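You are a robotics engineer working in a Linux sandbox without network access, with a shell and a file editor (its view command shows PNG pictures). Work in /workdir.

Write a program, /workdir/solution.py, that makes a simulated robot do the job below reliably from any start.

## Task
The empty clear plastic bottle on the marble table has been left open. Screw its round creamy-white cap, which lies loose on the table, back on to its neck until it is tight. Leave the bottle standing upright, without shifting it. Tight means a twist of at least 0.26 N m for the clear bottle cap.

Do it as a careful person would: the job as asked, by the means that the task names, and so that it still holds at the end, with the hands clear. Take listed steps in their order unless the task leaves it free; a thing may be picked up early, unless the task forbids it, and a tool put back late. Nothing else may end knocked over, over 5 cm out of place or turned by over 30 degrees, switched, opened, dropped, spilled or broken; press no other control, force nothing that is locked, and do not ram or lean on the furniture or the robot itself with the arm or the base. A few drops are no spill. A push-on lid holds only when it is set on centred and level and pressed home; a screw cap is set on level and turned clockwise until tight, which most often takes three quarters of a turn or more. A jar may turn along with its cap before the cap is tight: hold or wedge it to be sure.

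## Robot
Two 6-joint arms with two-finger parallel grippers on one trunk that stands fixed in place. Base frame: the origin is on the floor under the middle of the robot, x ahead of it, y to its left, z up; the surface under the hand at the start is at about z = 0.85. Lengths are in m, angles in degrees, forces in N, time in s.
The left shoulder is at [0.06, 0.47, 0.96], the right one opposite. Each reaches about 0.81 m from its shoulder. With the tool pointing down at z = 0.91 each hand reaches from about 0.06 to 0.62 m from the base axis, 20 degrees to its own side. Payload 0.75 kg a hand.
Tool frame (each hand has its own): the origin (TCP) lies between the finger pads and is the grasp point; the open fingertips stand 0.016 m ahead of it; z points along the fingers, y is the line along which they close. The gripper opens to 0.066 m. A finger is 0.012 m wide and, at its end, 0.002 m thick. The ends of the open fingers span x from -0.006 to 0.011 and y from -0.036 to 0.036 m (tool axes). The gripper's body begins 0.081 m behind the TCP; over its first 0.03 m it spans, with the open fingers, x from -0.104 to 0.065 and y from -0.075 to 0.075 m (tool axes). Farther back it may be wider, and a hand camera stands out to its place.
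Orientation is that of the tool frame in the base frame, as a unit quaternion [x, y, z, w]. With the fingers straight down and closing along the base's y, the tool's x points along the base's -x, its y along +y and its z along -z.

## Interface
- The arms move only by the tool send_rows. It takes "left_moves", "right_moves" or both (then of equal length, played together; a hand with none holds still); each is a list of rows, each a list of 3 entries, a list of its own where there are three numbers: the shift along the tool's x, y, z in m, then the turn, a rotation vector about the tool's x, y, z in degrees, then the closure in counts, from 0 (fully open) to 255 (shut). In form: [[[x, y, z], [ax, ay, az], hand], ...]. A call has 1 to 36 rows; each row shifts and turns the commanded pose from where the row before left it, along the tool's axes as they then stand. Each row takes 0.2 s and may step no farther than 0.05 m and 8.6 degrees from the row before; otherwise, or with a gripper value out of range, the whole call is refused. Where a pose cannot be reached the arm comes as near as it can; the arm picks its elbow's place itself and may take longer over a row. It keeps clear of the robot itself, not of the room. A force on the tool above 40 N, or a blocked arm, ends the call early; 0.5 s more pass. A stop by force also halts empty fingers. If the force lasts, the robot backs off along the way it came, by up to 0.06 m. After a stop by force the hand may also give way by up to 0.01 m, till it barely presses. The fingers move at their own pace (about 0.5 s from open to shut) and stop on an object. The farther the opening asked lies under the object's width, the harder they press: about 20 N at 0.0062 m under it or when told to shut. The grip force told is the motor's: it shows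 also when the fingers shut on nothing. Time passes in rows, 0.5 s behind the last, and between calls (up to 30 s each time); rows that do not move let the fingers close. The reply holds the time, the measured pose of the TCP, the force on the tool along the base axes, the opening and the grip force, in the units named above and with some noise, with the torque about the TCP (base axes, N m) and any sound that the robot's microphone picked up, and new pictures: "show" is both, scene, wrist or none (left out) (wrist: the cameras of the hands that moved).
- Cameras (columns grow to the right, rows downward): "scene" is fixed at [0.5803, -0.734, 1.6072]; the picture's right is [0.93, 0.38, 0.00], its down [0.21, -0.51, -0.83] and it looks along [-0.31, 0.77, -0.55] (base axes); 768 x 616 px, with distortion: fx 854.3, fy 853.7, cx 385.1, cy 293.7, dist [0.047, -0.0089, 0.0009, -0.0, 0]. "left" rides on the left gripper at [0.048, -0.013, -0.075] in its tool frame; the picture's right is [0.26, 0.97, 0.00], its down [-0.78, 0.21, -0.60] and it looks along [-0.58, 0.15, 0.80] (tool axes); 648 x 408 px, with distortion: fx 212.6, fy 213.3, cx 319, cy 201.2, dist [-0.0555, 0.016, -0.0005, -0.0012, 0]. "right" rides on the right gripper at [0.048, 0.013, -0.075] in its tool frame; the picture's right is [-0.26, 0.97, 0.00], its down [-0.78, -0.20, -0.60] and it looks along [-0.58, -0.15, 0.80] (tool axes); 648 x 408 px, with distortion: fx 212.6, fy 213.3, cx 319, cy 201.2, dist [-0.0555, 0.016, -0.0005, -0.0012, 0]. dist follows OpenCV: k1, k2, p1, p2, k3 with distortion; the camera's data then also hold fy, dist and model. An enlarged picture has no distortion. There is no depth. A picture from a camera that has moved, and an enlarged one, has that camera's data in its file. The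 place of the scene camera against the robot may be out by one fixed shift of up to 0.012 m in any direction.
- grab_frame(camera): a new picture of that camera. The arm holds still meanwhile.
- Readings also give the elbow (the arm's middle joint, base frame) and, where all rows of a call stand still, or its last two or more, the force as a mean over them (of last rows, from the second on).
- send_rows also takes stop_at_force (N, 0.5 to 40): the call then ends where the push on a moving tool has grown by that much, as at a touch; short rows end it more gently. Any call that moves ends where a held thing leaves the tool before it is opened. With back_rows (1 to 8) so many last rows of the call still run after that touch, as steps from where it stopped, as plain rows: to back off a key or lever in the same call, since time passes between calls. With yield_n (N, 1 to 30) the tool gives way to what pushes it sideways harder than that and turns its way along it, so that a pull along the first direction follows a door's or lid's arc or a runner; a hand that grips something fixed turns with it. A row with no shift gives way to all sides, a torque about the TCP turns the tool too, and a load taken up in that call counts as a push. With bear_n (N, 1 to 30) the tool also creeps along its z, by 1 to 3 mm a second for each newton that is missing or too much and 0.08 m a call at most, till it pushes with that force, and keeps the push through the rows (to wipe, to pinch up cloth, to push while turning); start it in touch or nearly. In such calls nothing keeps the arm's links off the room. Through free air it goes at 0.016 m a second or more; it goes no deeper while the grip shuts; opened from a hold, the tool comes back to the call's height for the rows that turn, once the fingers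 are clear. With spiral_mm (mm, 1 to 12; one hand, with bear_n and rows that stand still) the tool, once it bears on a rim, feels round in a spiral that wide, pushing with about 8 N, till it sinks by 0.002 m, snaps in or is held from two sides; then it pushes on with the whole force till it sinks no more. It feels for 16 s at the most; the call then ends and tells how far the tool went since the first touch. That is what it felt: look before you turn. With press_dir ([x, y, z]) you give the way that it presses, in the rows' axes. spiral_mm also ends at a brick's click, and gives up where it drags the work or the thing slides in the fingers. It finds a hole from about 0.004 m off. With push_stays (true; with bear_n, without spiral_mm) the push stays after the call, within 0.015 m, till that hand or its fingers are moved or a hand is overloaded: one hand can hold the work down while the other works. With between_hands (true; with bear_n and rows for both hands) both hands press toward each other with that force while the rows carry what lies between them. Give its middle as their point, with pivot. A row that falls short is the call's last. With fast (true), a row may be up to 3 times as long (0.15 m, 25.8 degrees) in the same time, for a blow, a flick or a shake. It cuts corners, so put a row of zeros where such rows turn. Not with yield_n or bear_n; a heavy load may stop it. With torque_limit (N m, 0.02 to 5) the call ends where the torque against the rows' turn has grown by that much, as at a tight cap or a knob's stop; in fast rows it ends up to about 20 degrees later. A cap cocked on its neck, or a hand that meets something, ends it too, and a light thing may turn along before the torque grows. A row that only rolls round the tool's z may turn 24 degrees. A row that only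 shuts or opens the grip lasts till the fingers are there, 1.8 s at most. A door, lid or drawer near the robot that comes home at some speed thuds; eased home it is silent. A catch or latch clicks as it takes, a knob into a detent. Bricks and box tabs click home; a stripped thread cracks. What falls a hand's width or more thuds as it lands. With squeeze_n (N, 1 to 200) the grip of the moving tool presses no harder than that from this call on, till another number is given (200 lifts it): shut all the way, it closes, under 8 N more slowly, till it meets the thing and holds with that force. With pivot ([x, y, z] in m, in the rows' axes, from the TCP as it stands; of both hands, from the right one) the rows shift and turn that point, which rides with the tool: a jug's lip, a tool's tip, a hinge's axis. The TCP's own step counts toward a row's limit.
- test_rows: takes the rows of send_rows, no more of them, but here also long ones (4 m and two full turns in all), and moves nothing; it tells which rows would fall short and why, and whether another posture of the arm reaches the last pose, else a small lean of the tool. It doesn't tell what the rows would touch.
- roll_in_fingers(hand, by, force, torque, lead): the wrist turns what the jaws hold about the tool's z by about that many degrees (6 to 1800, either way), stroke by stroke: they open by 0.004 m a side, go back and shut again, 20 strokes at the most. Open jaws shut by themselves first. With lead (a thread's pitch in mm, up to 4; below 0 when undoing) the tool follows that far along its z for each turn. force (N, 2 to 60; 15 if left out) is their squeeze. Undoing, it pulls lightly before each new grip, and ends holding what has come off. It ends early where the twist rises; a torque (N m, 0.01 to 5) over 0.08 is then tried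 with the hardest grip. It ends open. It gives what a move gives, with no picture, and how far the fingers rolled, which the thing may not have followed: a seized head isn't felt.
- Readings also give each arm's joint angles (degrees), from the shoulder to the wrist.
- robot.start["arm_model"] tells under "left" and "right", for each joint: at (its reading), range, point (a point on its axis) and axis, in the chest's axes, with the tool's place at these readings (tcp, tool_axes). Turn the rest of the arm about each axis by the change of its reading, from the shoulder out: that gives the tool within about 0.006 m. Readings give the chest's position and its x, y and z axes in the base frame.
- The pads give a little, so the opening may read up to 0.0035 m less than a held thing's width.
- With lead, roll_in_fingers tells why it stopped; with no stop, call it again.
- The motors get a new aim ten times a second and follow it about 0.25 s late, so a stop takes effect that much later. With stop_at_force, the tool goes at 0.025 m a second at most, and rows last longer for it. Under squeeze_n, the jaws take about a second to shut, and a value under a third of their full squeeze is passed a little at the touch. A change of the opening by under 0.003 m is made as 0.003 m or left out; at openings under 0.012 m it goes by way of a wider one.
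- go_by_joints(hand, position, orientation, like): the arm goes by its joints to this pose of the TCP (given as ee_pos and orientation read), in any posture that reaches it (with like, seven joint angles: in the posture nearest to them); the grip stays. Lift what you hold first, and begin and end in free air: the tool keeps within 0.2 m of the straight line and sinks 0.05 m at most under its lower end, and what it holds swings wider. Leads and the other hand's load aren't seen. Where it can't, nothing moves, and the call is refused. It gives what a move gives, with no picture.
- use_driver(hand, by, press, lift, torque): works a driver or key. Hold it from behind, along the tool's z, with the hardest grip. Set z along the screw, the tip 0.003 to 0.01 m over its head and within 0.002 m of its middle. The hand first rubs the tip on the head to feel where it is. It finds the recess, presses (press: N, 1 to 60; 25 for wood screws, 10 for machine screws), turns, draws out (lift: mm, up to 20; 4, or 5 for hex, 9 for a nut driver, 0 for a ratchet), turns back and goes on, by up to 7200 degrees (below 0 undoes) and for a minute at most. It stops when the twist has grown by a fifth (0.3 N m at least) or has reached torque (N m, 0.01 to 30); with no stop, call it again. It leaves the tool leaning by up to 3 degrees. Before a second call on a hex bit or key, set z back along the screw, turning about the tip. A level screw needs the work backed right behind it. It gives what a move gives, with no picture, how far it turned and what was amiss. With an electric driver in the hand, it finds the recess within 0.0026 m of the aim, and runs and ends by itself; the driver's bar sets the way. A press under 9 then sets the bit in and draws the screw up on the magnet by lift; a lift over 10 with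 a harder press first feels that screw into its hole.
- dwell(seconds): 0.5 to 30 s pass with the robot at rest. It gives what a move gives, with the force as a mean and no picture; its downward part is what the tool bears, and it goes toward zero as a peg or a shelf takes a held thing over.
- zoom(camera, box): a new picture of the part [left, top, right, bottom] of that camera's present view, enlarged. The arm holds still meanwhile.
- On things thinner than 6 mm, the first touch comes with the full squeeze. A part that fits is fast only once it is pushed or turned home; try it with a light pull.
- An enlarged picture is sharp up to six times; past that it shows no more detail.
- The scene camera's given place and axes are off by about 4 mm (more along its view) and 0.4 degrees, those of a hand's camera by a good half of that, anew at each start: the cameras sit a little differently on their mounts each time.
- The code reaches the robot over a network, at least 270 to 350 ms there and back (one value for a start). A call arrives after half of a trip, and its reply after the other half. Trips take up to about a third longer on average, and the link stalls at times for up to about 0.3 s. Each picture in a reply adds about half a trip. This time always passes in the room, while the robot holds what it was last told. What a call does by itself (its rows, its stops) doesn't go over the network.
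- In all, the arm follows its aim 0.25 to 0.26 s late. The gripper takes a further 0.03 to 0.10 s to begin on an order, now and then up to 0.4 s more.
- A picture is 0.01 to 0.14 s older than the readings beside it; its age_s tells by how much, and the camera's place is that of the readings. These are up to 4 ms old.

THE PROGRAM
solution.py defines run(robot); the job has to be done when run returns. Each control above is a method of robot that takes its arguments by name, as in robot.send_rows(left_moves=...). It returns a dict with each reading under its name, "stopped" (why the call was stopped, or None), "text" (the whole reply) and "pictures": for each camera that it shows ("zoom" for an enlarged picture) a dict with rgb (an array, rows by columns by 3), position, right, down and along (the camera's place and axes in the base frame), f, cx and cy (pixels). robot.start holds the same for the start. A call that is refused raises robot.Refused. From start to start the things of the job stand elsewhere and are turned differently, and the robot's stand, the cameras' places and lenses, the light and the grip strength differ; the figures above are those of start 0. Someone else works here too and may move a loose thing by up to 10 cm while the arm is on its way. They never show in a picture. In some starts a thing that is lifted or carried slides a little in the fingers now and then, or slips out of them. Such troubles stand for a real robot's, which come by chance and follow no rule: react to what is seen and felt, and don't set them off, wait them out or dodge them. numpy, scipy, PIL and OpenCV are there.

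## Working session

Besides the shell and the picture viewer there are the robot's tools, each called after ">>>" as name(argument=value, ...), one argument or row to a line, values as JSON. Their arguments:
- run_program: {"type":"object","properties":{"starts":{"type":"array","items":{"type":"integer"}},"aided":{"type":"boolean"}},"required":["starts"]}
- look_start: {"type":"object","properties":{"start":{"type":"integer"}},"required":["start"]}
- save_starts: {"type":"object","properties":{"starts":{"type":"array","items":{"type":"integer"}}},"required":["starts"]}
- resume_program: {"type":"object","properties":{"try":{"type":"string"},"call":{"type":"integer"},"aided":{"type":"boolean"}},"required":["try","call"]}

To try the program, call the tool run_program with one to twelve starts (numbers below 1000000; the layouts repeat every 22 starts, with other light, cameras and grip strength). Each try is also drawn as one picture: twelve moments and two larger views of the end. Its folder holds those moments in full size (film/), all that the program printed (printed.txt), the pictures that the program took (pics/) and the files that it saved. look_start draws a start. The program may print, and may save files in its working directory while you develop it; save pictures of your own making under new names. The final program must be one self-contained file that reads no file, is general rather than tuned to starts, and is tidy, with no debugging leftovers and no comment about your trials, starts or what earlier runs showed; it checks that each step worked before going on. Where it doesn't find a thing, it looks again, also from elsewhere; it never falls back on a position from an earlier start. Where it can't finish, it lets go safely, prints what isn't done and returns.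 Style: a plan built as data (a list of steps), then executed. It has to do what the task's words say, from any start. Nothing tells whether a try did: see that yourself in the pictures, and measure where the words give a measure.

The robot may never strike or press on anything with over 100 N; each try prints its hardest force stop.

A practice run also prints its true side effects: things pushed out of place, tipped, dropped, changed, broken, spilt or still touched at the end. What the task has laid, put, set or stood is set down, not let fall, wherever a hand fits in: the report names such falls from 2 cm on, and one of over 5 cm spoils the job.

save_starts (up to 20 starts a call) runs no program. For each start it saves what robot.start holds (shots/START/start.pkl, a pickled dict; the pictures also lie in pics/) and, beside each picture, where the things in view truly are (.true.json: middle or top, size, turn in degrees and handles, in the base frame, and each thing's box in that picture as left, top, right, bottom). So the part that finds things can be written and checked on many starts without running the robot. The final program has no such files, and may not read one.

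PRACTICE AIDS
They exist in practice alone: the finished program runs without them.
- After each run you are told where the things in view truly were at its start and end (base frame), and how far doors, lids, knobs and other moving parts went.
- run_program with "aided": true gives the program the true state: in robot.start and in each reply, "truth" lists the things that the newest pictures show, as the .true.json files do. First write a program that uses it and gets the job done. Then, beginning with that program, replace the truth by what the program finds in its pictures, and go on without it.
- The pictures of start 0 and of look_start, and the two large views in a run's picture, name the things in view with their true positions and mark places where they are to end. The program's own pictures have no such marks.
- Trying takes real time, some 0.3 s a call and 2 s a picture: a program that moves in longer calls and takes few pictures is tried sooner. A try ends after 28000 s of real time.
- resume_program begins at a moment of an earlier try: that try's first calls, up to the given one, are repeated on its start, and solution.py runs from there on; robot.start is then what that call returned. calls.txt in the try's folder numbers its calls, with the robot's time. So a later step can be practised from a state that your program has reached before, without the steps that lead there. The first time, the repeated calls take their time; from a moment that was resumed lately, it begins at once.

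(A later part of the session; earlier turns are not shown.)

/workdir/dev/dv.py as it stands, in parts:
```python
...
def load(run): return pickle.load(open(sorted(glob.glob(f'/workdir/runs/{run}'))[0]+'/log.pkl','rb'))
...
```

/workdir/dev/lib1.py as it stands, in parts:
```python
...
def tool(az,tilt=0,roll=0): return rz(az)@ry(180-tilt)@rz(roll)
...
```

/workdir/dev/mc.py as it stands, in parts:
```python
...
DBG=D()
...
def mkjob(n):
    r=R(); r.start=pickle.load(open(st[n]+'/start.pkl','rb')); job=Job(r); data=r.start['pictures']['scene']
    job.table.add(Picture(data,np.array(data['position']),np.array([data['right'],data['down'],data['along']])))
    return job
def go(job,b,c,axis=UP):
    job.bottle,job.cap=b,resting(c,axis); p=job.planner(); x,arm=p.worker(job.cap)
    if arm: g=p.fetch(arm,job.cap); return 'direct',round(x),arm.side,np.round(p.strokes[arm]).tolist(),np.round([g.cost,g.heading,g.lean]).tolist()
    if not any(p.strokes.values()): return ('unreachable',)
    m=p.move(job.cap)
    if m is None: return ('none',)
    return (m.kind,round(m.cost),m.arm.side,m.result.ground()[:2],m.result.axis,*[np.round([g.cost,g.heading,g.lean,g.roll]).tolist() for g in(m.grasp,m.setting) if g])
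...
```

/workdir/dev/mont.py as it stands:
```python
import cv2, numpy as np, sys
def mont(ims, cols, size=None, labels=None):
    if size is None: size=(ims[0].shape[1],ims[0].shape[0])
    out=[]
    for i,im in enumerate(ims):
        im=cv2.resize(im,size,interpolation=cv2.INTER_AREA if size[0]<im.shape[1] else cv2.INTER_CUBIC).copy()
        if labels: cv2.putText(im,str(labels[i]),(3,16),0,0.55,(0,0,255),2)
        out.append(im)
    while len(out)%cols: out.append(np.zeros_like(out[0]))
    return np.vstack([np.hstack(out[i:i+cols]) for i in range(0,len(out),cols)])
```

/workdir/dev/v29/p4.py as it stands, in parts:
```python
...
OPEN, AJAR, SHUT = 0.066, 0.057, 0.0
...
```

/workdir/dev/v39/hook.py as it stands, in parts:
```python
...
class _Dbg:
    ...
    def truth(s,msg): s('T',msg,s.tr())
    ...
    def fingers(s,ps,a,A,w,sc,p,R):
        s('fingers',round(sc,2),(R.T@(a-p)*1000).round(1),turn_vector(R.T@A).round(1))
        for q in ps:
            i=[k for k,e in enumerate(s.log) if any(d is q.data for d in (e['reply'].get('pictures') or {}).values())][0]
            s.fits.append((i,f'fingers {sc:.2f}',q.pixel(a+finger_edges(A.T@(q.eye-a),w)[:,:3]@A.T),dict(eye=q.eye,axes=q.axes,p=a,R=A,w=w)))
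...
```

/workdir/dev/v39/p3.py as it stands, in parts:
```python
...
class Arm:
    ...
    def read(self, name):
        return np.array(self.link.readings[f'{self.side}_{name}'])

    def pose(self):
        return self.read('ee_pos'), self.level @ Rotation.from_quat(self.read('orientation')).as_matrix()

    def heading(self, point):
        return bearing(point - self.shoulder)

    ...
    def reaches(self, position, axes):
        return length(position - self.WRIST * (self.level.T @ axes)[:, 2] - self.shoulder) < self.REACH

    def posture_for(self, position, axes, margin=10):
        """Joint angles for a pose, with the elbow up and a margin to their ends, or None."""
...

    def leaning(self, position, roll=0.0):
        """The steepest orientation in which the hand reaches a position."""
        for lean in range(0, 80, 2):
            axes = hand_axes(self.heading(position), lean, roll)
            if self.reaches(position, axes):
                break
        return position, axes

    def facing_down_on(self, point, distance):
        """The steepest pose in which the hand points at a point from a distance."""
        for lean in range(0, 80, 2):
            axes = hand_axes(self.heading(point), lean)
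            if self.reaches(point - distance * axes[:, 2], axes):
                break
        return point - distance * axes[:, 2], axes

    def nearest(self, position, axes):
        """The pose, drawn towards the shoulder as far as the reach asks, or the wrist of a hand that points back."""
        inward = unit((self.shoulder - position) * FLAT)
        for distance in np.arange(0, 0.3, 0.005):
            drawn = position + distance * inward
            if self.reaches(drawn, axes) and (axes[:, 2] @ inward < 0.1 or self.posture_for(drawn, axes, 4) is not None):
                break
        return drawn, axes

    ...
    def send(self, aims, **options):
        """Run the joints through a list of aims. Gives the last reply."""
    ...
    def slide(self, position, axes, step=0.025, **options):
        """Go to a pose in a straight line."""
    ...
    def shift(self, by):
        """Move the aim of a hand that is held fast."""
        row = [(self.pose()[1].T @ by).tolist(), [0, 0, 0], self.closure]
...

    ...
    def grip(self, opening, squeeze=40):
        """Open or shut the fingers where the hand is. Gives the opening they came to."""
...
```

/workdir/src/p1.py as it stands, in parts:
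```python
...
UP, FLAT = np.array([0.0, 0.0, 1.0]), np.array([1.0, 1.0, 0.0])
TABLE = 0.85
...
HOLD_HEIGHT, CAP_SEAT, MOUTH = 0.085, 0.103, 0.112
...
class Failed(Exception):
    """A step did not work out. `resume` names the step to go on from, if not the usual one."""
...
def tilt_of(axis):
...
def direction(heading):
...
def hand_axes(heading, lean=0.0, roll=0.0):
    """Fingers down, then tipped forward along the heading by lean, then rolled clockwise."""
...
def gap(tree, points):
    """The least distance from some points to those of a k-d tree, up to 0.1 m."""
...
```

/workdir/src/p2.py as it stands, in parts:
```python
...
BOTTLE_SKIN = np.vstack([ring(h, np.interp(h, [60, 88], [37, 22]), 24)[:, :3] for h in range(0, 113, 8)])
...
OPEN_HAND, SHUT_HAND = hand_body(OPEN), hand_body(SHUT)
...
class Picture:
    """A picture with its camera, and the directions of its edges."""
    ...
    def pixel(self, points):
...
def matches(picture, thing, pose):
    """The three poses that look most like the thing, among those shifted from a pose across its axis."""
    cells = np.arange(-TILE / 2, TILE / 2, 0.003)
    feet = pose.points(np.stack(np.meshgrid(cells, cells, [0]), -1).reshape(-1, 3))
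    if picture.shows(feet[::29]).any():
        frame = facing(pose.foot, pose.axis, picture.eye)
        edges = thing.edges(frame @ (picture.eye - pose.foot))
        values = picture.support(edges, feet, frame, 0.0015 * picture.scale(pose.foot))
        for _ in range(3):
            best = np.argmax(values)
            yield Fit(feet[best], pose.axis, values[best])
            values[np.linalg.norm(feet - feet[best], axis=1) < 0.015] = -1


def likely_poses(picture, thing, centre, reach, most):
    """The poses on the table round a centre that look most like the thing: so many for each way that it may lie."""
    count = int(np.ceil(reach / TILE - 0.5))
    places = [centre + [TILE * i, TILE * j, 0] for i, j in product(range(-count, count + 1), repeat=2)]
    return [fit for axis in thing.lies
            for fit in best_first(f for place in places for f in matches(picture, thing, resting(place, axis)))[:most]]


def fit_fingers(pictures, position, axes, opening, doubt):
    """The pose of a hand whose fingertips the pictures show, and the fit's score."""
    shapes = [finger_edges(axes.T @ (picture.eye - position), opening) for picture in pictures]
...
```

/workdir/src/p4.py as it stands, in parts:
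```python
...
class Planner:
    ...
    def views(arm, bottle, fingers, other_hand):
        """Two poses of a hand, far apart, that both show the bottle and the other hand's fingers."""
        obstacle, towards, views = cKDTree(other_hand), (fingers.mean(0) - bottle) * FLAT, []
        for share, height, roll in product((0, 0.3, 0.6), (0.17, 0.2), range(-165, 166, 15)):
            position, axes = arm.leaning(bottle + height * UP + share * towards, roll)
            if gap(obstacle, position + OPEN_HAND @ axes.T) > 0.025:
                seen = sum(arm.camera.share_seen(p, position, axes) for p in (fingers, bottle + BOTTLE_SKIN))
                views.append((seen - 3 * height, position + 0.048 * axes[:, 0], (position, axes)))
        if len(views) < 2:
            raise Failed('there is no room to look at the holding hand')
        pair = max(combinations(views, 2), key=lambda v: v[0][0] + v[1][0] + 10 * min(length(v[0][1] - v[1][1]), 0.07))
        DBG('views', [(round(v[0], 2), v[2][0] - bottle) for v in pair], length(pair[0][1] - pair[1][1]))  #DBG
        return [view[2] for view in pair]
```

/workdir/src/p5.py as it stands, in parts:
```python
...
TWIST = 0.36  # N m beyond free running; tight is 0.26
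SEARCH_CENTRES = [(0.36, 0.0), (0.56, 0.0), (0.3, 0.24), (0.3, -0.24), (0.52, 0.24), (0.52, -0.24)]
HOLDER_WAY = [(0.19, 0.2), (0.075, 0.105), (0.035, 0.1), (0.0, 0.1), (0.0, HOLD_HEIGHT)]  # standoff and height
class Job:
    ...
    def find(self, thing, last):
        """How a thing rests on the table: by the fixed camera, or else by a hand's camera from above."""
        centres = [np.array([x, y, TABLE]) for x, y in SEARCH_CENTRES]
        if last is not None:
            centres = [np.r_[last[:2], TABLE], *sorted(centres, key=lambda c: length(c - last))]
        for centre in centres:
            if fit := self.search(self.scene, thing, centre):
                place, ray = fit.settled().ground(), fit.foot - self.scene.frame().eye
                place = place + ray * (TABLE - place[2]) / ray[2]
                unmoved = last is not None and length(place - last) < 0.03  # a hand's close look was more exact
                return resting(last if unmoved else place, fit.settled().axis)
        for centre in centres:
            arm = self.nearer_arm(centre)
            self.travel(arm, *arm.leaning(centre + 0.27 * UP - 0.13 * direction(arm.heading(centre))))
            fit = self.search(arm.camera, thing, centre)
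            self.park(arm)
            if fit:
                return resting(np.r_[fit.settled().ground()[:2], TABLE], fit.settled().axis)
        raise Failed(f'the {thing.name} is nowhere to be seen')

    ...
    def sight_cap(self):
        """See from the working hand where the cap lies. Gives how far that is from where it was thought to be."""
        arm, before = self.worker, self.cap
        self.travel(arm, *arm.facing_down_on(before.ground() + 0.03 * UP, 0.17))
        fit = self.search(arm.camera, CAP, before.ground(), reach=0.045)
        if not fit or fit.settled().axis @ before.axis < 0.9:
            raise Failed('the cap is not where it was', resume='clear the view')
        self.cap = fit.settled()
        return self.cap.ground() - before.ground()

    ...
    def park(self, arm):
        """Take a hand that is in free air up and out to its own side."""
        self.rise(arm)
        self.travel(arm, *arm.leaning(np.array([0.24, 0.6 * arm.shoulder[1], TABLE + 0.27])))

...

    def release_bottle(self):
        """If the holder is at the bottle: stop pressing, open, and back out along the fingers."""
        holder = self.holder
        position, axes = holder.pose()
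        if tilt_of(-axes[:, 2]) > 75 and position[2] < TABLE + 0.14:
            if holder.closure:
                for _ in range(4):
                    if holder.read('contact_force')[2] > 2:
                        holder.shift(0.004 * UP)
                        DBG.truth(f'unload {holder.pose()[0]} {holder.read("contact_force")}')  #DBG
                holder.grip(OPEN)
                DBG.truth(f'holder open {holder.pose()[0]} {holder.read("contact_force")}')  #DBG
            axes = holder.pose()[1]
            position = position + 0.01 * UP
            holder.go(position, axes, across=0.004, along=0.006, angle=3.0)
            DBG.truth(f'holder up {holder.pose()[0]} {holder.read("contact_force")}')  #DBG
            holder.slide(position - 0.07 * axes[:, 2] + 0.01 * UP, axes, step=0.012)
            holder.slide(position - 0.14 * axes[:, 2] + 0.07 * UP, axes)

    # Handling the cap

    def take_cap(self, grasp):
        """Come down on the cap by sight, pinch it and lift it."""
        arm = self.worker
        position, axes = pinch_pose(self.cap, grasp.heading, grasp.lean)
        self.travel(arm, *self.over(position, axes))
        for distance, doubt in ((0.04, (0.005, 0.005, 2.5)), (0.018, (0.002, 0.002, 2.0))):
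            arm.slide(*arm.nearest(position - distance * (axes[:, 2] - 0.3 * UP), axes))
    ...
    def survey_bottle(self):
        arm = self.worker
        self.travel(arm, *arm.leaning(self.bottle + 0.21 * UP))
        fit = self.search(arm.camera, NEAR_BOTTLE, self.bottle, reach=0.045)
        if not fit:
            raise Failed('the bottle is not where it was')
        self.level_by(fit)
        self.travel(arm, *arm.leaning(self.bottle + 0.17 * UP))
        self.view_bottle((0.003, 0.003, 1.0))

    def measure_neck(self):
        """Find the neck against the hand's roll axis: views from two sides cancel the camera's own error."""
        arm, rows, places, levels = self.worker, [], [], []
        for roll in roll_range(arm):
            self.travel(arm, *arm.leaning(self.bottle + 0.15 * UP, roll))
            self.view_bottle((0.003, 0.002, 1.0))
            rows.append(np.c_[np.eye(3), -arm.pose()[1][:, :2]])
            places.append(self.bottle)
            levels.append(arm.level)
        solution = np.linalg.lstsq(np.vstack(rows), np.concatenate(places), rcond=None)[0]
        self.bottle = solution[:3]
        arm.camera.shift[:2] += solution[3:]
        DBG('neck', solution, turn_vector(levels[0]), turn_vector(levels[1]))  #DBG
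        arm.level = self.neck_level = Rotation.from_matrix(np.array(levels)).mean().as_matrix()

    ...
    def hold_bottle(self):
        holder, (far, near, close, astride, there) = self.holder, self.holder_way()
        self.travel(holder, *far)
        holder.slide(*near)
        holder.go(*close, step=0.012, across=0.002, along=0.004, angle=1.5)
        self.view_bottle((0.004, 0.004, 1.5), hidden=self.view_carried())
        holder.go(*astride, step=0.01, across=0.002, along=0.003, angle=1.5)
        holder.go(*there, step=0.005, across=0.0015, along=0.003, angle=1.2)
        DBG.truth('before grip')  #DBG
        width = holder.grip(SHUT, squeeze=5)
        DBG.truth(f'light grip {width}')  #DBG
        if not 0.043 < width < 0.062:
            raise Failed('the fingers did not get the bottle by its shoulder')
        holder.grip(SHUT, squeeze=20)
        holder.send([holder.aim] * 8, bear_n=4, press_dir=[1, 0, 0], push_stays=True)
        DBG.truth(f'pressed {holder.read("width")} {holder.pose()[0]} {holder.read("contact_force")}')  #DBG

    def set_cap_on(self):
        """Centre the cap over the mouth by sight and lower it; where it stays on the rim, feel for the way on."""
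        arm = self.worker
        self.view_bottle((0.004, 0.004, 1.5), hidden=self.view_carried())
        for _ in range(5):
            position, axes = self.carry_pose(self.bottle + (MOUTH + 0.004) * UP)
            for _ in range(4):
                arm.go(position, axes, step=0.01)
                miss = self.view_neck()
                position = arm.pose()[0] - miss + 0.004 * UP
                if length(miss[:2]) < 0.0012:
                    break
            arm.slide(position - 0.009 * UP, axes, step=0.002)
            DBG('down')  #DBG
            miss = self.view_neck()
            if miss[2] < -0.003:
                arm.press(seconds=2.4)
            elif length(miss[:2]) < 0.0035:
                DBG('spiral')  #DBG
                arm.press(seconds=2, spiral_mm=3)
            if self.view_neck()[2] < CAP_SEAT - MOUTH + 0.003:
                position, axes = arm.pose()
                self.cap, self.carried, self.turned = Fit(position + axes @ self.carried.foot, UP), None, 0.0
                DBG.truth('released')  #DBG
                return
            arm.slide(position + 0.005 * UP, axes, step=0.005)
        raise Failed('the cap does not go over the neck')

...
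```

```bash
cd /workdir && cat > dev/an26.py <<'E'
from dv import *
for d in sorted(glob.glob('runs/0[2-9]*/log.pkl')):
    if d<'runs/029': continue
    L=pickle.load(open(d,'rb'))
    for i,e in enumerate(L):
        if e['kw'].get('push_stays'):
            s='left' if 'left_moves' in e['kw'] else 'right'; g=lambda k,n:np.array(L[k]['state'][f'{s}_{n}'])
            j=[k for k in range(i+1,len(L)) if f'{s}_moves' in L[k]['kw']]; j=(j[0] if j else len(L))-1
            sh=np.array([.06,.47 if s=='left' else -.47])
            print(d.split('/')[1],s[0],'d%.3f'%np.linalg.norm(g(i-3,'ee_pos')[:2]-sh),'dz',[round((g(k,'ee_pos')[2]-g(i-3,'ee_pos')[2])*1000) for k in(i-2,i-1,i,j)],'w',[round(g(k,'width')*1000) for k in(i-2,i-1,i,j)],'Fz',[round(g(k,'contact_force')[2]) for k in(i-3,i-2,i-1,i,j)])
E
python dev/an26.py
```

```text
029_start0 r d0.604 dz [1, 2, 4, 5] w [57, 54, 52, 50] Fz [-1, 0, 0, 11, 9]
029_start10 r d0.594 dz [0, 0, 2, 2] w [58, 58, 56, 54] Fz [6, 0, 0, 11, 10]
029_start11 l d0.654 dz [2, 2, 5, 6] w [53, 52, 49, 47] Fz [2, 1, 0, 11, 10]
029_start12 r d0.528 dz [-1, -1, 1, 1] w [54, 54, 52, 51] Fz [6, 0, 0, 10, 10]
029_start13 r d0.637 dz [0, 1, 2, 3] w [54, 52, 50, 49] Fz [5, 2, 2, 11, 10]
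029_start14 l d0.659 dz [1, 1, 1, 2] w [56, 53, 53, 52] Fz [5, 1, 0, 10, 10]
029_start17 l d0.686 dz [0, 0, 0, 0] w [54, 53, 53, 52] Fz [-1, 0, -1, 10, 10]
029_start19 r d0.621 dz [0, 1, 5, 5] w [57, 55, 50, 50] Fz [1, 0, 0, 8, 9]
029_start20 r d0.545 dz [-2, -2, -1, 1] w [54, 54, 54, 52] Fz [-2, 0, 0, 11, -3]
029_start8 r d0.497 dz [0, 0, 0, 2] w [55, 54, 54, 52] Fz [0, 1, 0, 10, 10]
032_start15 l d0.559 dz [0, 1, 3, 4] w [57, 54, 51, 49] Fz [7, -1, 0, 9, 10]
032_start18 l d0.650 dz [0, 1, 1, 1] w [54, 53, 53, 52] Fz [8, 2, 3, 12, 11]
032_start20 r d0.621 dz [0, 0, 1, 1] w [56, 54, 53, 52] Fz [7, 1, 1, 11, 11]
032_start8 l d0.596 dz [2, 3, 4, 4] w [54, 52, 50, 49] Fz [6, 0, 0, 9, 10]
033_start4 r d0.625 dz [0, 1, 1, 2] w [57, 54, 52, 51] Fz [-2, -2, 0, 10, 10]
047_start20 r d0.595 dz [1, 2, 4, 5] w [52, 50, 48, 47] Fz [0, 0, 2, 10, 10]
047_start21 l d0.778 dz [0, 5, 11, 11] w [57, 43, 34, 34] Fz [-9, -4, -2, 9, 9]
```

```bash
cd /workdir && python - <<'E'
def rep(a,b):
    global s
    assert s.count(a)==1,(s.count(a),a); s=s.replace(a,b)
p='src/p3.py'; s=open(p).read()
old=s[s.index("    def leaning(self"):s.index("    def nearest(self")]
new='''    def pointing_at(self, point, distance=0.0, roll=0.0):
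        """The steepest pose within reach in which the hand points at a point from a distance."""
        for lean in range(0, 80, 2):
            axes = hand_axes(self.heading(point), lean, roll)
            if self.reaches(point - distance * axes[:, 2], axes):
                break
        return point - distance * axes[:, 2], axes

'''
s=s.replace(old,new); open(p,'w').write(s)
p='src/p4.py'; s=open(p).read()
rep("arm.leaning(bottle + height * UP + share * towards, roll)","arm.pointing_at(bottle + height * UP + share * towards, roll=roll)")
open(p,'w').write(s)
p='src/p5.py'; s=open(p).read()
rep("arm.leaning(centre + 0.27 * UP - 0.13 * direction(arm.heading(centre)))","arm.pointing_at(centre + 0.27 * UP - 0.13 * direction(arm.heading(centre)))")
rep("arm.facing_down_on(","arm.pointing_at(")
rep("arm.leaning(np.array([0.24,","arm.pointing_at(np.array([0.24,")
rep("arm.leaning(self.bottle + 0.21 * UP)","arm.pointing_at(self.bottle + HOLD_HEIGHT * UP, 0.125)")
rep("arm.leaning(self.bottle + 0.17 * UP)","arm.pointing_at(self.bottle + HOLD_HEIGHT * UP, 0.085)")
rep("arm.leaning(self.bottle + 0.15 * UP, roll)","arm.pointing_at(self.bottle + MOUTH * UP, 0.038, roll)")
old=s[s.index("    def release_bottle(self"):s.index("    # Handling the cap")]
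new='''    def open_holder(self):
        """Stop pressing on the bottle, then open."""
        for _ in range(4):
            if self.holder.read('contact_force')[2] > 2:
                self.holder.shift(0.004 * UP)
        self.holder.grip(OPEN)
        DBG.truth(f'holder open {self.holder.pose()[0]} {self.holder.read("contact_force")}')  #DBG

    def release_bottle(self):
        """If the holder is at the bottle: open it and back it out along its fingers."""
        holder = self.holder
        position, axes = holder.pose()
        if tilt_of(-axes[:, 2]) > 75 and position[2] < TABLE + 0.14:
            if holder.closure:
                self.open_holder()
            position, axes = position + 0.01 * UP, holder.pose()[1]
            holder.go(position, axes, across=0.004, along=0.006, angle=3.0)
            DBG.truth(f'holder up {holder.pose()[0]} {holder.read("contact_force")}')  #DBG
            holder.slide(position - 0.07 * axes[:, 2] + 0.01 * UP, axes, step=0.012)
            holder.slide(position - 0.14 * axes[:, 2] + 0.07 * UP, axes)

'''
s=s.replace(old,new)
old=s[s.index("        holder.go(*astride"):s.index("    def set_cap_on(self")]
new='''        for _ in range(3):
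            holder.go(*astride, step=0.01, across=0.002, along=0.003, angle=1.5)
            holder.go(*there, step=0.005, across=0.0015, along=0.003, angle=1.2)
            DBG.truth('before grip')  #DBG
            if not SHOULDER_WIDTHS[0] < holder.grip(SHUT, squeeze=5) < SHOULDER_WIDTHS[1]:
                break
            DBG.truth(f'light grip {holder.read("width")}')  #DBG
            holder.grip(SHUT, squeeze=20)
            holder.send([holder.aim] * 8, bear_n=4, press_dir=[1, 0, 0], push_stays=True)
            DBG.truth(f'pressed {holder.read("width")} {holder.pose()[0]} {holder.read("contact_force")}')  #DBG
            if holder.read('width') > SHOULDER_WIDTHS[0]:
                return
            self.open_holder()  # the fingers have slid up the slope of the shoulder
        raise Failed('the fingers did not get the bottle by its shoulder')

'''
s=s.replace(old,new)
rep("SEARCH_CENTRES =","SHOULDER_WIDTHS = (0.042, 0.062)  # openings at which the fingers have the bottle's shoulder\nSEARCH_CENTRES =")
open(p,'w').write(s)
s=open('src/x5.py').read(); s=s.replace('arm.leaning(','arm.pointing_at('); open('src/x5.py','w').write(s)
E
grep -n leaning src/p?.py; cat > dev/t8.py <<'E'
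import sys; sys.argv=['',0]
exec(open('dev/mc.py').read().split("if __name__")[0])
job=mkjob(5); L,R=job.arms; S=pickle.load(open(st[5]+'/start.pkl','rb')); d=S['pictures']['left']; tcp,tool=L.pose()
W=Picture(d,tool.T@(np.array(d['position'])-tcp),np.array([d['right'],d['down'],d['along']])@tool)
for y in (0.1,0.0,-.05,-.1,-.15,-.2):
    b=np.array([.44,y,TABLE]); sk=cKDTree(b+BOTTLE_SKIN)
    for pt,di,roll in ((.085,.125,0),(.085,.085,0),(MOUTH,.038,-5),(MOUTH,.038,-165)):
        p,A=L.pointing_at(b+pt*UP,di,roll); u=W.pixel((b+BOTTLE_SKIN-p)@A)
        print(y,di,roll,'lean',round(tilt_of(-A[:,2])),'gap %.3f'%gap(sk,p+OPEN_HAND@A.T),u.min(0).round(),u.max(0).round(),L.posture_for(p,A,0) is not None,end=' | ' if roll>-100 else '\n')
E
python dev/t8.py
```

```text
src/p4.py:77:        """Lean, and first and last heading, of a stroke: a roll, or a leaning hand's swing round the neck."""
0.1 0.125 0 lean 4 gap 0.082 [283.  54.] [356. 148.] True | 0.1 0.085 0 lean 2 gap 0.043 [276.  59.] [362. 170.] True | 0.1 0.038 -5 lean 0 gap 0.025 [271.  63.] [366. 185.] True | 0.1 0.038 -165 lean 0 gap 0.025 [271.  63.] [366. 185.] True
0.0 0.125 0 lean 16 gap 0.081 [284.  36.] [359. 151.] True | 0.0 0.085 0 lean 16 gap 0.042 [277.  34.] [366. 173.] True | 0.0 0.038 -5 lean 16 gap 0.023 [276.  23.] [377. 179.] True | 0.0 0.038 -165 lean 16 gap 0.023 [274.  93.] [364. 189.] True
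-0.05 0.125 0 lean 24 gap 0.080 [284.  24.] [360. 152.] True | -0.05 0.085 0 lean 22 gap 0.042 [278.  24.] [368. 173.] True | -0.05 0.038 -5 lean 24 gap 0.022 [278.   0.] [384. 176.] True | -0.05 0.038 -165 lean 24 gap 0.022 [274. 105.] [364. 196.] True
-0.1 0.125 0 lean 30 gap 0.079 [285.  15.] [364. 152.] True | -0.1 0.085 0 lean 30 gap 0.042 [278.   9.] [371. 173.] True | -0.1 0.038 -5 lean 34 gap 0.021 [280. -33.] [396. 172.] True | -0.1 0.038 -165 lean 34 gap 0.020 [275. 113.] [363. 209.] True
-0.15 0.125 0 lean 36 gap 0.079 [285.   7.] [367. 151.] True | -0.15 0.085 0 lean 38 gap 0.042 [278.  -5.] [377. 172.] True | -0.15 0.038 -5 lean 44 gap 0.019 [281. -74.] [415. 168.] True | -0.15 0.038 -165 lean 44 gap 0.019 [274. 116.] [363. 223.] True
-0.2 0.125 0 lean 44 gap 0.079 [285.  -4.] [372. 151.] True | -0.2 0.085 0 lean 48 gap 0.043 [278. -23.] [386. 170.] True | -0.2 0.038 -5 lean 56 gap 0.019 [ 281. -144.] [444. 164.] True | -0.2 0.038 -165 lean 56 gap 0.018 [274. 121.] [364. 245.] True
```

```bash
cd /workdir && python - <<'E'
def rep(a,b):
    global s
    assert s.count(a)==1,(s.count(a),a); s=s.replace(a,b)
p='src/p5.py'; s=open(p).read()
rep("arm.pointing_at(self.bottle + HOLD_HEIGHT * UP, 0.125)","arm.pointing_at(self.bottle, 0.21)")
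rep("arm.pointing_at(self.bottle + HOLD_HEIGHT * UP, 0.085)","arm.pointing_at(self.bottle, 0.17)")
rep("arm.pointing_at(self.bottle + MOUTH * UP, 0.038, roll)","arm.pointing_at(self.bottle + 0.04 * UP, 0.11, roll)")
open(p,'w').write(s)
E
sed -i 's/((.085,.125,0),(.085,.085,0),(MOUTH,.038,-5),(MOUTH,.038,-165))/((0,.21,0),(0,.17,0),(.04,.11,-5),(.04,.11,-165))/' dev/t8.py; python dev/t8.py | sed 's/ True//g; s/  */ /g'; dev/mk x5
```

```text
0.1 0.21 0 lean 4 gap 0.083 [282. 60.] [354. 154.] | 0.1 0.17 0 lean 2 gap 0.043 [275. 62.] [361. 173.] | 0.1 0.11 -5 lean 0 gap 0.025 [271. 63.] [366. 185.] | 0.1 0.11 -165 lean 0 gap 0.025 [271. 63.] [366. 185.]
0.0 0.21 0 lean 14 gap 0.084 [281. 61.] [351. 169.] | 0.0 0.17 0 lean 12 gap 0.045 [274. 63.] [357. 190.] | 0.0 0.11 -5 lean 12 gap 0.025 [271. 54.] [365. 197.] | 0.0 0.11 -165 lean 12 gap 0.025 [271. 63.] [366. 165.]
-0.05 0.21 0 lean 18 gap 0.086 [280. 62.] [350. 174.] | -0.05 0.17 0 lean 18 gap 0.049 [274. 64.] [355. 197.] | -0.05 0.11 -5 lean 20 gap 0.028 [271. 49.] [363. 202.] | -0.05 0.11 -165 lean 20 gap 0.025 [271. 57.] [366. 163.]
-0.1 0.21 0 lean 24 gap 0.091 [280. 63.] [349. 179.] | -0.1 0.17 0 lean 24 gap 0.056 [273. 66.] [354. 202.] | -0.1 0.11 -5 lean 26 gap 0.032 [271. 45.] [365. 204.] | -0.1 0.11 -165 lean 26 gap 0.027 [271. 42.] [367. 161.]
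-0.15 0.21 0 lean 30 gap 0.098 [280. 65.] [349. 183.] | -0.15 0.17 0 lean 30 gap 0.065 [273. 69.] [354. 205.] | -0.15 0.11 -5 lean 34 gap 0.038 [270. 42.] [368. 206.] | -0.15 0.11 -165 lean 34 gap 0.031 [271. 26.] [366. 166.]
-0.2 0.21 0 lean 34 gap 0.100 [279. 67.] [349. 185.] | -0.2 0.17 0 lean 36 gap 0.075 [273. 71.] [353. 207.] | -0.2 0.11 -5 lean 42 gap 0.047 [269. 39.] [371. 206.] | -0.2 0.11 -165 lean 42 gap 0.038 [271. 13.] [366. 171.]
1631 solution.py
```

>>> run_program(
  starts=[21,5,6,16,3],
  aided=true,
)

```text
start 21: the program ran to its end; ended at 325 s after 245 calls; force stops 0; side effects: none; picture: runs/048_start21/film.png
truly, at the start (base frame, m): clear bottle middle [0.412, -0.172, 0.906], turned 129.0 degrees; clear bottle cap middle [0.52, -0.04, 0.858], turned -90.0 degrees; scale tare button middle [0.594, 0.015, 0.869], slid to -0.0 (shut 0.0, open 0.002); clean paper cup middle [0.6, 0.25, 0.892], turned -80.0 degrees; scale middle [0.68, 0.07, 0.859], turned -90.0 degrees
truly, at the end (base frame, m): clear bottle middle [0.422, -0.226, 0.906], turned 130.0 degrees; clear bottle cap middle [0.422, -0.226, 0.957], turned 0.0 degrees; clean paper cup middle [0.59, 0.345, 0.892], turned -125.0 degrees; clean paper cup middle [0.6, 0.25, 0.892], turned -80.0 degrees
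truly, parts that move: scale tare button slides from 0 (shut) to 2 (open) mm: -0 at the start, -0 to -0 on the way, -0 at the end
The cap is tight on the upright bottle.

start 5: the program ran to its end; ended at 360 s after 259 calls; force stops 0; side effects: none; picture: runs/048_start5/film.png
truly, at the start (base frame, m): clear bottle middle [0.354, -0.072, 0.906], turned 2.0 degrees; clear bottle cap middle [0.47, -0.04, 0.858], turned -90.0 degrees; scale tare button middle [0.544, 0.015, 0.869], slid to -0.0 (shut 0.0, open 0.002); steel plate middle [0.583, -0.253, 0.864], turned -90.0 degrees; steel plate middle [0.583, -0.252, 0.86], turned -90.0 degrees; clean paper cup middle [0.55, 0.25, 0.892], turned -80.0 degrees; short stirring stick middle [0.55, -0.419, 0.896], turned -3.0 degrees; mint-stained paper cup middle [0.545, -0.416, 0.892], turned -90.0 degrees; scale middle [0.63, 0.07, 0.859], turned -90.0 degrees; clean paper cup middle [0.54, 0.345, 0.892], turned -125.0 degrees; purple-stained paper cup middle [0.643, -0.383, 0.892], turned -90.0 degrees
truly, at the end (base frame, m): clear bottle middle [0.428, -0.103, 0.906], turned -1.0 degrees; clear bottle cap middle [0.428, -0.103, 0.957], turned 9.0 degrees; clean paper cup middle [0.54, 0.345, 0.892], turned -125.0 degrees; clean paper cup middle [0.55, 0.25, 0.892], turned -80.0 degrees; clean paper cup middle [0.55, 0.44, 0.892], turned -40.0 degrees; short stirring stick middle [0.55, -0.419, 0.896], turned -3.0 degrees; mint-stained paper cup middle [0.545, -0.416, 0.892], turned -90.0 degrees; steel plate middle [0.583, -0.253, 0.864], turned -90.0 degrees; steel plate middle [0.583, -0.252, 0.86], turned -90.0 degrees
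truly, parts that move: scale tare button slides from 0 (shut) to 2 (open) mm: -0 at the start, -0 to -0 on the way, -0 at the end
The cap is tight on the upright bottle.

start 6: the program ran to its end; ended at 457 s after 330 calls; force stops 0; side effects: none; picture: runs/048_start6/film.png
truly, at the start (base frame, m): clear bottle middle [0.372, 0.06, 0.906], turned -43.0 degrees; clear bottle cap middle [0.52, 0.01, 0.858], turned -90.0 degrees; scale tare button middle [0.594, 0.065, 0.869], slid to -0.0 (shut 0.0, open 0.002); clean paper cup middle [0.6, 0.3, 0.892], turned -80.0 degrees; clean paper cup middle [0.59, 0.395, 0.892], turned -125.0 degrees; scale middle [0.68, 0.12, 0.859], turned -90.0 degrees; steel plate middle [0.633, -0.203, 0.864], turned -90.0 degrees; steel plate middle [0.633, -0.202, 0.86], turned -90.0 degrees
truly, at the end (base frame, m): clear bottle middle [0.454, 0.091, 0.906], turned -43.0 degrees; clear bottle cap middle [0.454, 0.091, 0.958], turned 73.0 degrees; clean paper cup middle [0.6, 0.3, 0.892], turned -80.0 degrees; clean paper cup middle [0.59, 0.395, 0.892], turned -125.0 degrees; mint-stained paper cup middle [0.594, -0.366, 0.892], turned -90.0 degrees
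truly, parts that move: scale tare button slides from 0 (shut) to 2 (open) mm: -0 at the start, -0 to -0 on the way, -0 at the end
The cap is tight on the upright bottle.

start 16: the program ran to its end; ended at 433 s after 308 calls; force stops 0; side effects: none; picture: runs/048_start16/film.png
truly, at the start (base frame, m): clear bottle middle [0.402, -0.127, 0.906], turned 113.0 degrees; clear bottle cap middle [0.47, 0.01, 0.858], turned -90.0 degrees; short stirring stick middle [0.55, -0.369, 0.896], turned -3.0 degrees; mint-stained paper cup middle [0.545, -0.366, 0.892], turned -90.0 degrees; steel plate middle [0.583, -0.203, 0.864], turned -90.0 degrees; steel plate middle [0.583, -0.202, 0.86], turned -90.0 degrees; scale tare button middle [0.544, 0.065, 0.869], slid to -0.0 (shut 0.0, open 0.002); purple-stained paper cup middle [0.643, -0.333, 0.892], turned -90.0 degrees; orange-stained paper cup middle [0.637, -0.406, 0.892], turned -90.0 degrees; marbled stirring stick middle [0.691, -0.374, 0.906], turned 157.0 degrees; scale middle [0.63, 0.12, 0.859], turned -90.0 degrees; pink-smeared stirring stick middle [0.726, -0.3, 0.913], turned 161.0 degrees; cream-stained stirring stick middle [0.659, -0.465, 0.903], turned 179.0 degrees; pink-stained paper cup middle [0.703, -0.374, 0.892], turned -90.0 degrees; mint-stained stirring stick middle [0.745, -0.328, 0.91], turned -60.0 degrees; cream-stained paper cup middle [0.671, -0.469, 0.892], turned -90.0 degrees
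truly, at the end (base frame, m): clear bottle middle [0.456, -0.078, 0.906], turned 109.0 degrees; clear bottle cap middle [0.456, -0.078, 0.957], turned -12.0 degrees; clean paper cup middle [0.55, 0.3, 0.892], turned -80.0 degrees; clean paper cup middle [0.54, 0.395, 0.892], turned -125.0 degrees; short stirring stick middle [0.55, -0.369, 0.896], turned -3.0 degrees; mint-stained paper cup middle [0.545, -0.366, 0.892], turned -90.0 degrees; clean paper cup middle [0.55, 0.49, 0.892], turned -40.0 degrees; scale tare button middle [0.544, 0.065, 0.869], slid to -0.0 (shut 0.0, open 0.002)
truly, parts that move: scale tare button slides from 0 (shut) to 2 (open) mm: -0 at the start, -0 to -0 on the way, -0 at the end
The cap is tight on the upright bottle.

start 3: the program ran to its end; ended at 412 s after 301 calls; force stops 2, the hardest at 40 N; side effects: none; picture: runs/048_start3/film.png
truly, at the start (base frame, m): clear bottle middle [0.425, -0.131, 0.906], turned 148.0 degrees; clear bottle cap middle [0.52, -0.04, 0.858], turned -90.0 degrees; scale tare button middle [0.594, 0.015, 0.869], slid to -0.0 (shut 0.0, open 0.002); short stirring stick middle [0.6, -0.419, 0.896], turned -3.0 degrees; mint-stained paper cup middle [0.594, -0.416, 0.892], turned -90.0 degrees; clean paper cup middle [0.6, 0.25, 0.892], turned -80.0 degrees; steel plate middle [0.633, -0.253, 0.864], turned -90.0 degrees; steel plate middle [0.633, -0.252, 0.86], turned -90.0 degrees; clean paper cup middle [0.59, 0.345, 0.892], turned -125.0 degrees; scale middle [0.68, 0.07, 0.859], turned -90.0 degrees
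truly, at the end (base frame, m): clear bottle middle [0.44, -0.079, 0.906], turned 146.0 degrees; clear bottle cap middle [0.44, -0.079, 0.957], turned -14.0 degrees; scale tare button middle [0.594, 0.015, 0.869], slid to -0.0 (shut 0.0, open 0.002); clean paper cup middle [0.6, 0.25, 0.892], turned -80.0 degrees; scale middle [0.68, 0.07, 0.859], turned -90.0 degrees; mint-stained paper cup middle [0.594, -0.416, 0.892], turned -90.0 degrees; clean paper cup middle [0.59, 0.345, 0.892], turned -125.0 degrees; steel plate middle [0.633, -0.253, 0.864], turned -90.0 degrees; steel plate middle [0.633, -0.252, 0.86], turned -90.0 degrees
truly, parts that move: scale tare button slides from 0 (shut) to 2 (open) mm: -0 at the start, -0 to -0 on the way, -0 at the end
Could not screw the cap tight: the fingers did not get the cap on the neck.
Could not screw the cap tight: the cap does not sit level on the neck.
Could not screw the cap tight: the cap does not sit level on the neck.
Could not screw the cap tight: the robot refused: row 1 steps farther than a row can; nothing moved.
Could not screw the cap tight: the robot refused: row 1 steps farther than a row can; nothing moved.
Not done: screw the cap tight, let go, check the result, withdraw the hands.
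```

```bash
cd /workdir && python dev/sm.py 048 | cut -c1-700
```

```text
048_start3 SETDOWN F0.56 F0.62 g15,15 w54 (0.9,4) v (0.5,-3) (0.9,-10) rel t1 p-15 lean8 Fthe !! the fingers did not get the cap on the neck| lean8 !! the cap does not sit level on the neck| lean8 !!REACH[290] !! the cap does not sit level on the neck| !! the robot refused: row 1 steps farther than | !! the robot refused: row 1 steps farther than | !!FORCE[293] !!FORCE[299]
048_start5 SETDOWN F0.71 F0.69 g6,6 w55 (1.5,4) (0.6,3) v (3.2,0) @ (2.4,-7) rel t9 p-18 lean0 sh5 turned 266 tw [0.25, 0.40, 0.49] true 265 z0.957 t0 sh4
048_start6 SETDOWN F0.68 F0.71 g12,12 w54 (1.5,5) (0.6,3) v (3.1,0) @ (2.8,-5) (1.5,2) (2.1,4) (0.7,4) v (1.1,-3) @ (0.8,-6) rel t2 p-32 lean10 sh4 turned 234 tw [-0.23, 0.17, 0.49] true 215 z0.958 t0 sh4
048_start16 SETDOWN F0.7 F0.73 g12,12 w54 (0.5,2) v (1.6,2) @ (0.5,-10) rel t0 p-15 lean10 sh5 turned 266 tw [0.31, 0.33, 0.44] true 265 z0.957 t0 sh4
048_start21 F0.65 F0.7 g15,15 w55 w53 (0.8,3) v (1.3,-4) (0.3,-8) rel t0 p-18 lean0 sh7 turned 267 tw [0.34, 0.35, 0.45] true 262 z0.957 t0 sh6
```

```bash
cd /workdir && dev/lg 048_start6 | grep -v -e travel -e carried -e settle | sed -n '/== screw/,/== let go/p' | cut -c1-150 | sed 's/tle\[/[/; s/\[0\./[./g; s/, 0\./ ./g'; echo; dev/lg 048_start3 | grep -v -e travel -e carried  | sed -n '/== screw/,$p' | cut -c1-170 | sed 's/tle\[/[/; s/\[0\./[./g; s/, 0\./ ./g' | grep -v 'settle.*\[-\?0\.[0-9]* -\?0\.[0-9]* ' | tail -42
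```

```text
[241] == screw the cap tight 323.6
[243] stroke 10 -63.95170875690085 -113.95170875690084
[246] fit cap left 0.68 [.4548 0.0946 0.9522] [ 0.6 -0.8] [.9 2.5 0.2]
[248] T before regrip [.454 .092 .906] y-42.0 t0 cap[.454 .092 .96] y-71.0 t0
[250] T turned 23 torque 0.07 twist 0.00 holder 0.04 [.455 .092 .906] y-42.0 t0 cap[.454 .091 .96] y-94.0 t0
[251] T turned 48 torque 0.12 twist 0.02 holder -0.08 [.455 .091 .906] y-42.0 t0 cap[.455 .091 .959] y-118.0 t0
[256] fit cap left 0.69 [.4554 0.094 0.9514] [-0.4 -1. ] [ 0.4 2.9 -0.6]
[260] T before regrip [.455 .091 .906] y-42.0 t0 cap[.455 .091 .96] y-117.0 t0
[262] T turned 71 torque 0.06 twist -0.01 holder 0.06 [.454 .092 .906] y-42.0 t0 cap[.454 .092 .959] y-141.0 t0
[263] T turned 95 torque 0.16 twist 0.07 holder 0.0 [.455 .091 .906] y-42.0 t0 cap[.455 .091 .959] y-164.0 t0
[268] fit cap left 0.66 [.4555 0.0942 0.9507] [-0.9 -1.3] [ 0.4 3. -0.3]
[273] T before regrip [.455 .091 .906] y-42.0 t0 cap[.455 .091 .959] y-164.0 t0
[275] T turned 118 torque 0.13 twist 0.01 holder 0.02 [.454 .092 .906] y-42.0 t0 cap[.454 .092 .959] y172.0 t0
[276] T turned 142 torque 0.19 twist 0.06 holder -0.04 [.454 .091 .906] y-42.0 t0 cap[.454 .091 .958] y148.0 t0
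[281] fit cap left 0.67 [.4548 0.0944 0.9503] [-1.1 -1.1] [ 0.6 2.3 -0.8]
[288] T before regrip [.454 .092 .906] y-42.0 t0 cap[.454 .092 .959] y149.0 t0
[290] T turned 166 torque 0.21 twist 0.08 holder 0.02 [.454 .092 .906] y-42.0 t0 cap[.454 .092 .958] y125.0 t0
[291] T turned 190 torque 0.17 twist 0.02 holder 0.0 [.456 .091 .906] y-42.0 t0 cap[.456 .09 .958] y101.0 t0
[296] fit cap left 0.67 [.456 0.0936 0.9498] [-0.4 -1. ] [-0.1 2.4 -0.2]
[305] T before regrip [.455 .091 .906] y-42.0 t0 cap[.455 .091 .958] y101.0 t0
[307] # send_rows stopped in row 4 (left hand): the torque grew by the amount asked; the commanded pose is now the measured one []
[307] T turned 202 torque -0.35 twist -0.48 holder 0.36 [.455 .091 .906] y-43.0 t0 cap[.455 .091 .958] y89.0 t0
[308] # send_rows stopped in row 3 (left hand): the torque grew by the amount asked; the commanded pose is now the measured one []
[308] T turned 218 torque -0.18 twist -0.31 holder 0.19 [.455 .092 .906] y-43.0 t0 cap[.454 .092 .958] y75.0 t0
[309] # send_rows stopped in row 3 (left hand): the torque grew by the amount asked; the commanded pose is now the measured one []
[309] T turned 222 torque -0.12 twist -0.24 holder 0.1 [.455 .091 .906] y-43.0 t0 cap[.455 .091 .958] y80.0 t0
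[310] # send_rows stopped in row 4 (left hand): the torque grew by the amount asked; the commanded pose is now the measured one []
[310] T turned 229 torque -0.14 twist -0.23 holder 0.15 [.455 .091 .906] y-43.0 t0 cap[.455 .091 .958] y77.0 t0
[311] T turned 231 torque 0.27 twist 0.17 holder -0.2 [.455 .092 .906] y-43.0 t0 cap[.454 .092 .958] y75.0 t0
[312] T turned 234 torque 0.59 twist 0.49 holder -0.41 [.455 .091 .906] y-43.0 t0 cap[.455 .091 .958] y73.0 t0
[314] KEEP k10
[314] == let go 429.1

[252] settle right [ 0.8 0.9 -5. ] [.2 0. 0. ] [ 0.4 1.9 -10.3 0.7 4.6 -0. ]
[253] settle right [ 1.3 -0.2 -1. ] [ 0.1 -0.1 0.3] [ 0.2 1.3 -9.6 0.7 4.5 -0. ]
[254] settle right [ 0.3 -0.7 -0.7] [ 0.2 -0.3 0. ] [ 0.1 1.3 -9.6 0.9 4.5 -0.1]
[254] T before regrip [.446, -0.073 .906] y149.0 t0 cap[.446, -0.073 .958] y102.0 t0
[256] T turned 167 torque 0.04 twist -0.01 holder 0.03 [.446, -0.073 .906] y149.0 t0 cap[.446, -0.073 .958] y78.0 t0
[257] T turned 191 torque 0.07 twist 0.01 holder -0.05 [.446, -0.073 .906] y149.0 t0 cap[.446, -0.073 .958] y54.0 t0
[262] fit cap right 0.64 [ 0.4466 -0.0694 0.9483] [.3 1.2] [ 0.7 3.8 -1.7]
[264] T before regrip [.446, -0.073 .906] y149.0 t0 cap[.446, -0.073 .958] y54.0 t0
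[266] T turned 215 torque 0.06 twist 0.01 holder -0.09 [.446, -0.072 .906] y149.0 t0 cap[.447, -0.072 .958] y30.0 t0
[267] T turned 239 torque 0.08 twist 0.02 holder -0.05 [.447, -0.072 .906] y149.0 t0 cap[.447, -0.072 .957] y6.0 t0
[272] fit cap right 0.63 [ 0.4472 -0.0688 0.9472] [ 0.6 -1.6] [ 1.3 4. -1.8]
[273] settle right [-6. -4.8 -0.7] [ 0.2 -0.1 0.3] [ 0.1 12.6 -31.9 1.9 15.8 1.3]
[274] settle right [-4.3 -4.8 -2.6] [ 0.2 -0. -0.3] [ 0.3 13.9 -35.6 1.9 17.3 1.3]
[276] settle right [-2.8 -7.2 -8.6] [ 0.9 -0.3 -0. ] [ 0.2 16.9 -44.5 1.9 21.7 1.3]
[277] settle right [ -3.2 -7. -10.5] [ 0.3 -0.2 -0.1] [ 0.1 21. -51.2 1.9 25.4 1.3]
[278] settle right [ -4.2 -10.3 -10.5] [ 0.1 -0.2 0.5] [ 0. 25.8 -59.9 2. 30.2 1.9]
[279] settle right [-11.5 -17.9 -13.5] [ 0. -0.2 0. ] [ 0.3 33.1 -73.7 2.1 37.6 2.5]
[281] T before regrip [.435, -0.082 .906] y146.0 t0 cap[.435, -0.082 .957] y-14.0 t0
[282] FAILED the fingers did not get the cap on the neck
[282] T [.435, -0.081 .906] y146.0 t0 cap[.435, -0.081 .957] y-14.0 t0
[282] == screw the cap tight 385.8
[284] stroke 8 116.48750852003216 66.48750852003216
[287] fit cap right 0.0 [ 0.4463 -0.0678 0.9482] [-0.2 0.7] [ 7.3 11.2 -0.8]
[287] FAILED the cap does not sit level on the neck
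[287] T [.439, -0.079 .906] y146.0 t0 cap[.439, -0.079 .957] y-14.0 t0
[287] == screw the cap tight 390.9
[289] stroke 8 116.48750852003216 66.48750852003216
[290] # send_rows None ["right hand out of reach, approached as far as the arm can: row 7 (row 7: the arm would meet the robot's body; short by 0.024 m and 0.0 degrees)"]
[292] fit cap right 0.0 [ 0.4463 -0.0679 0.9483] [-0.1 0.7] [ 7.3 11.2 -0.7]
[292] FAILED the cap does not sit level on the neck
[292] T [.439, -0.079 .906] y146.0 t0 cap[.439, -0.079 .957] y-14.0 t0
[292] == screw the cap tight 396.8
[292] FAILED the robot refused: row 1 steps farther than a row can; nothing moved
[292] T [.439, -0.079 .906] y146.0 t0 cap[.439, -0.079 .957] y-14.0 t0
[292] == screw the cap tight 396.8
[292] FAILED the robot refused: row 1 steps farther than a row can; nothing moved
[292] T [.439, -0.079 .906] y146.0 t0 cap[.439, -0.079 .957] y-14.0 t0
[293] # send_rows stopped in row 6 (right hand): the force on the tool passed its limit at 40 N (the readings are from after the stop); the commanded pose is now the meas
[294] T holder open [ 0.4362 -0.078 0.9472] [-4.9 8.5 4.4] [.44, -0.079 .906] y146.0 t0 cap[.44, -0.079 .957] y-14.0 t0
[296] settle left [-1.1 -0.1 2. ] [.2 1.3 0.2] [-1.3 -0.6 3.1 -0.3 -2.2 -0.2]
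[296] T holder up [ 0.4377 -0.0727 0.9487] [-2.7 2.7 4.6] [.44, -0.079 .906] y146.0 t0 cap[.44, -0.079 .957] y-14.0 t0
[299] # send_rows stopped in row 3 (right hand): the force on the tool passed its limit at 40 N (the readings are from after the stop); the commanded pose is now the meas
```

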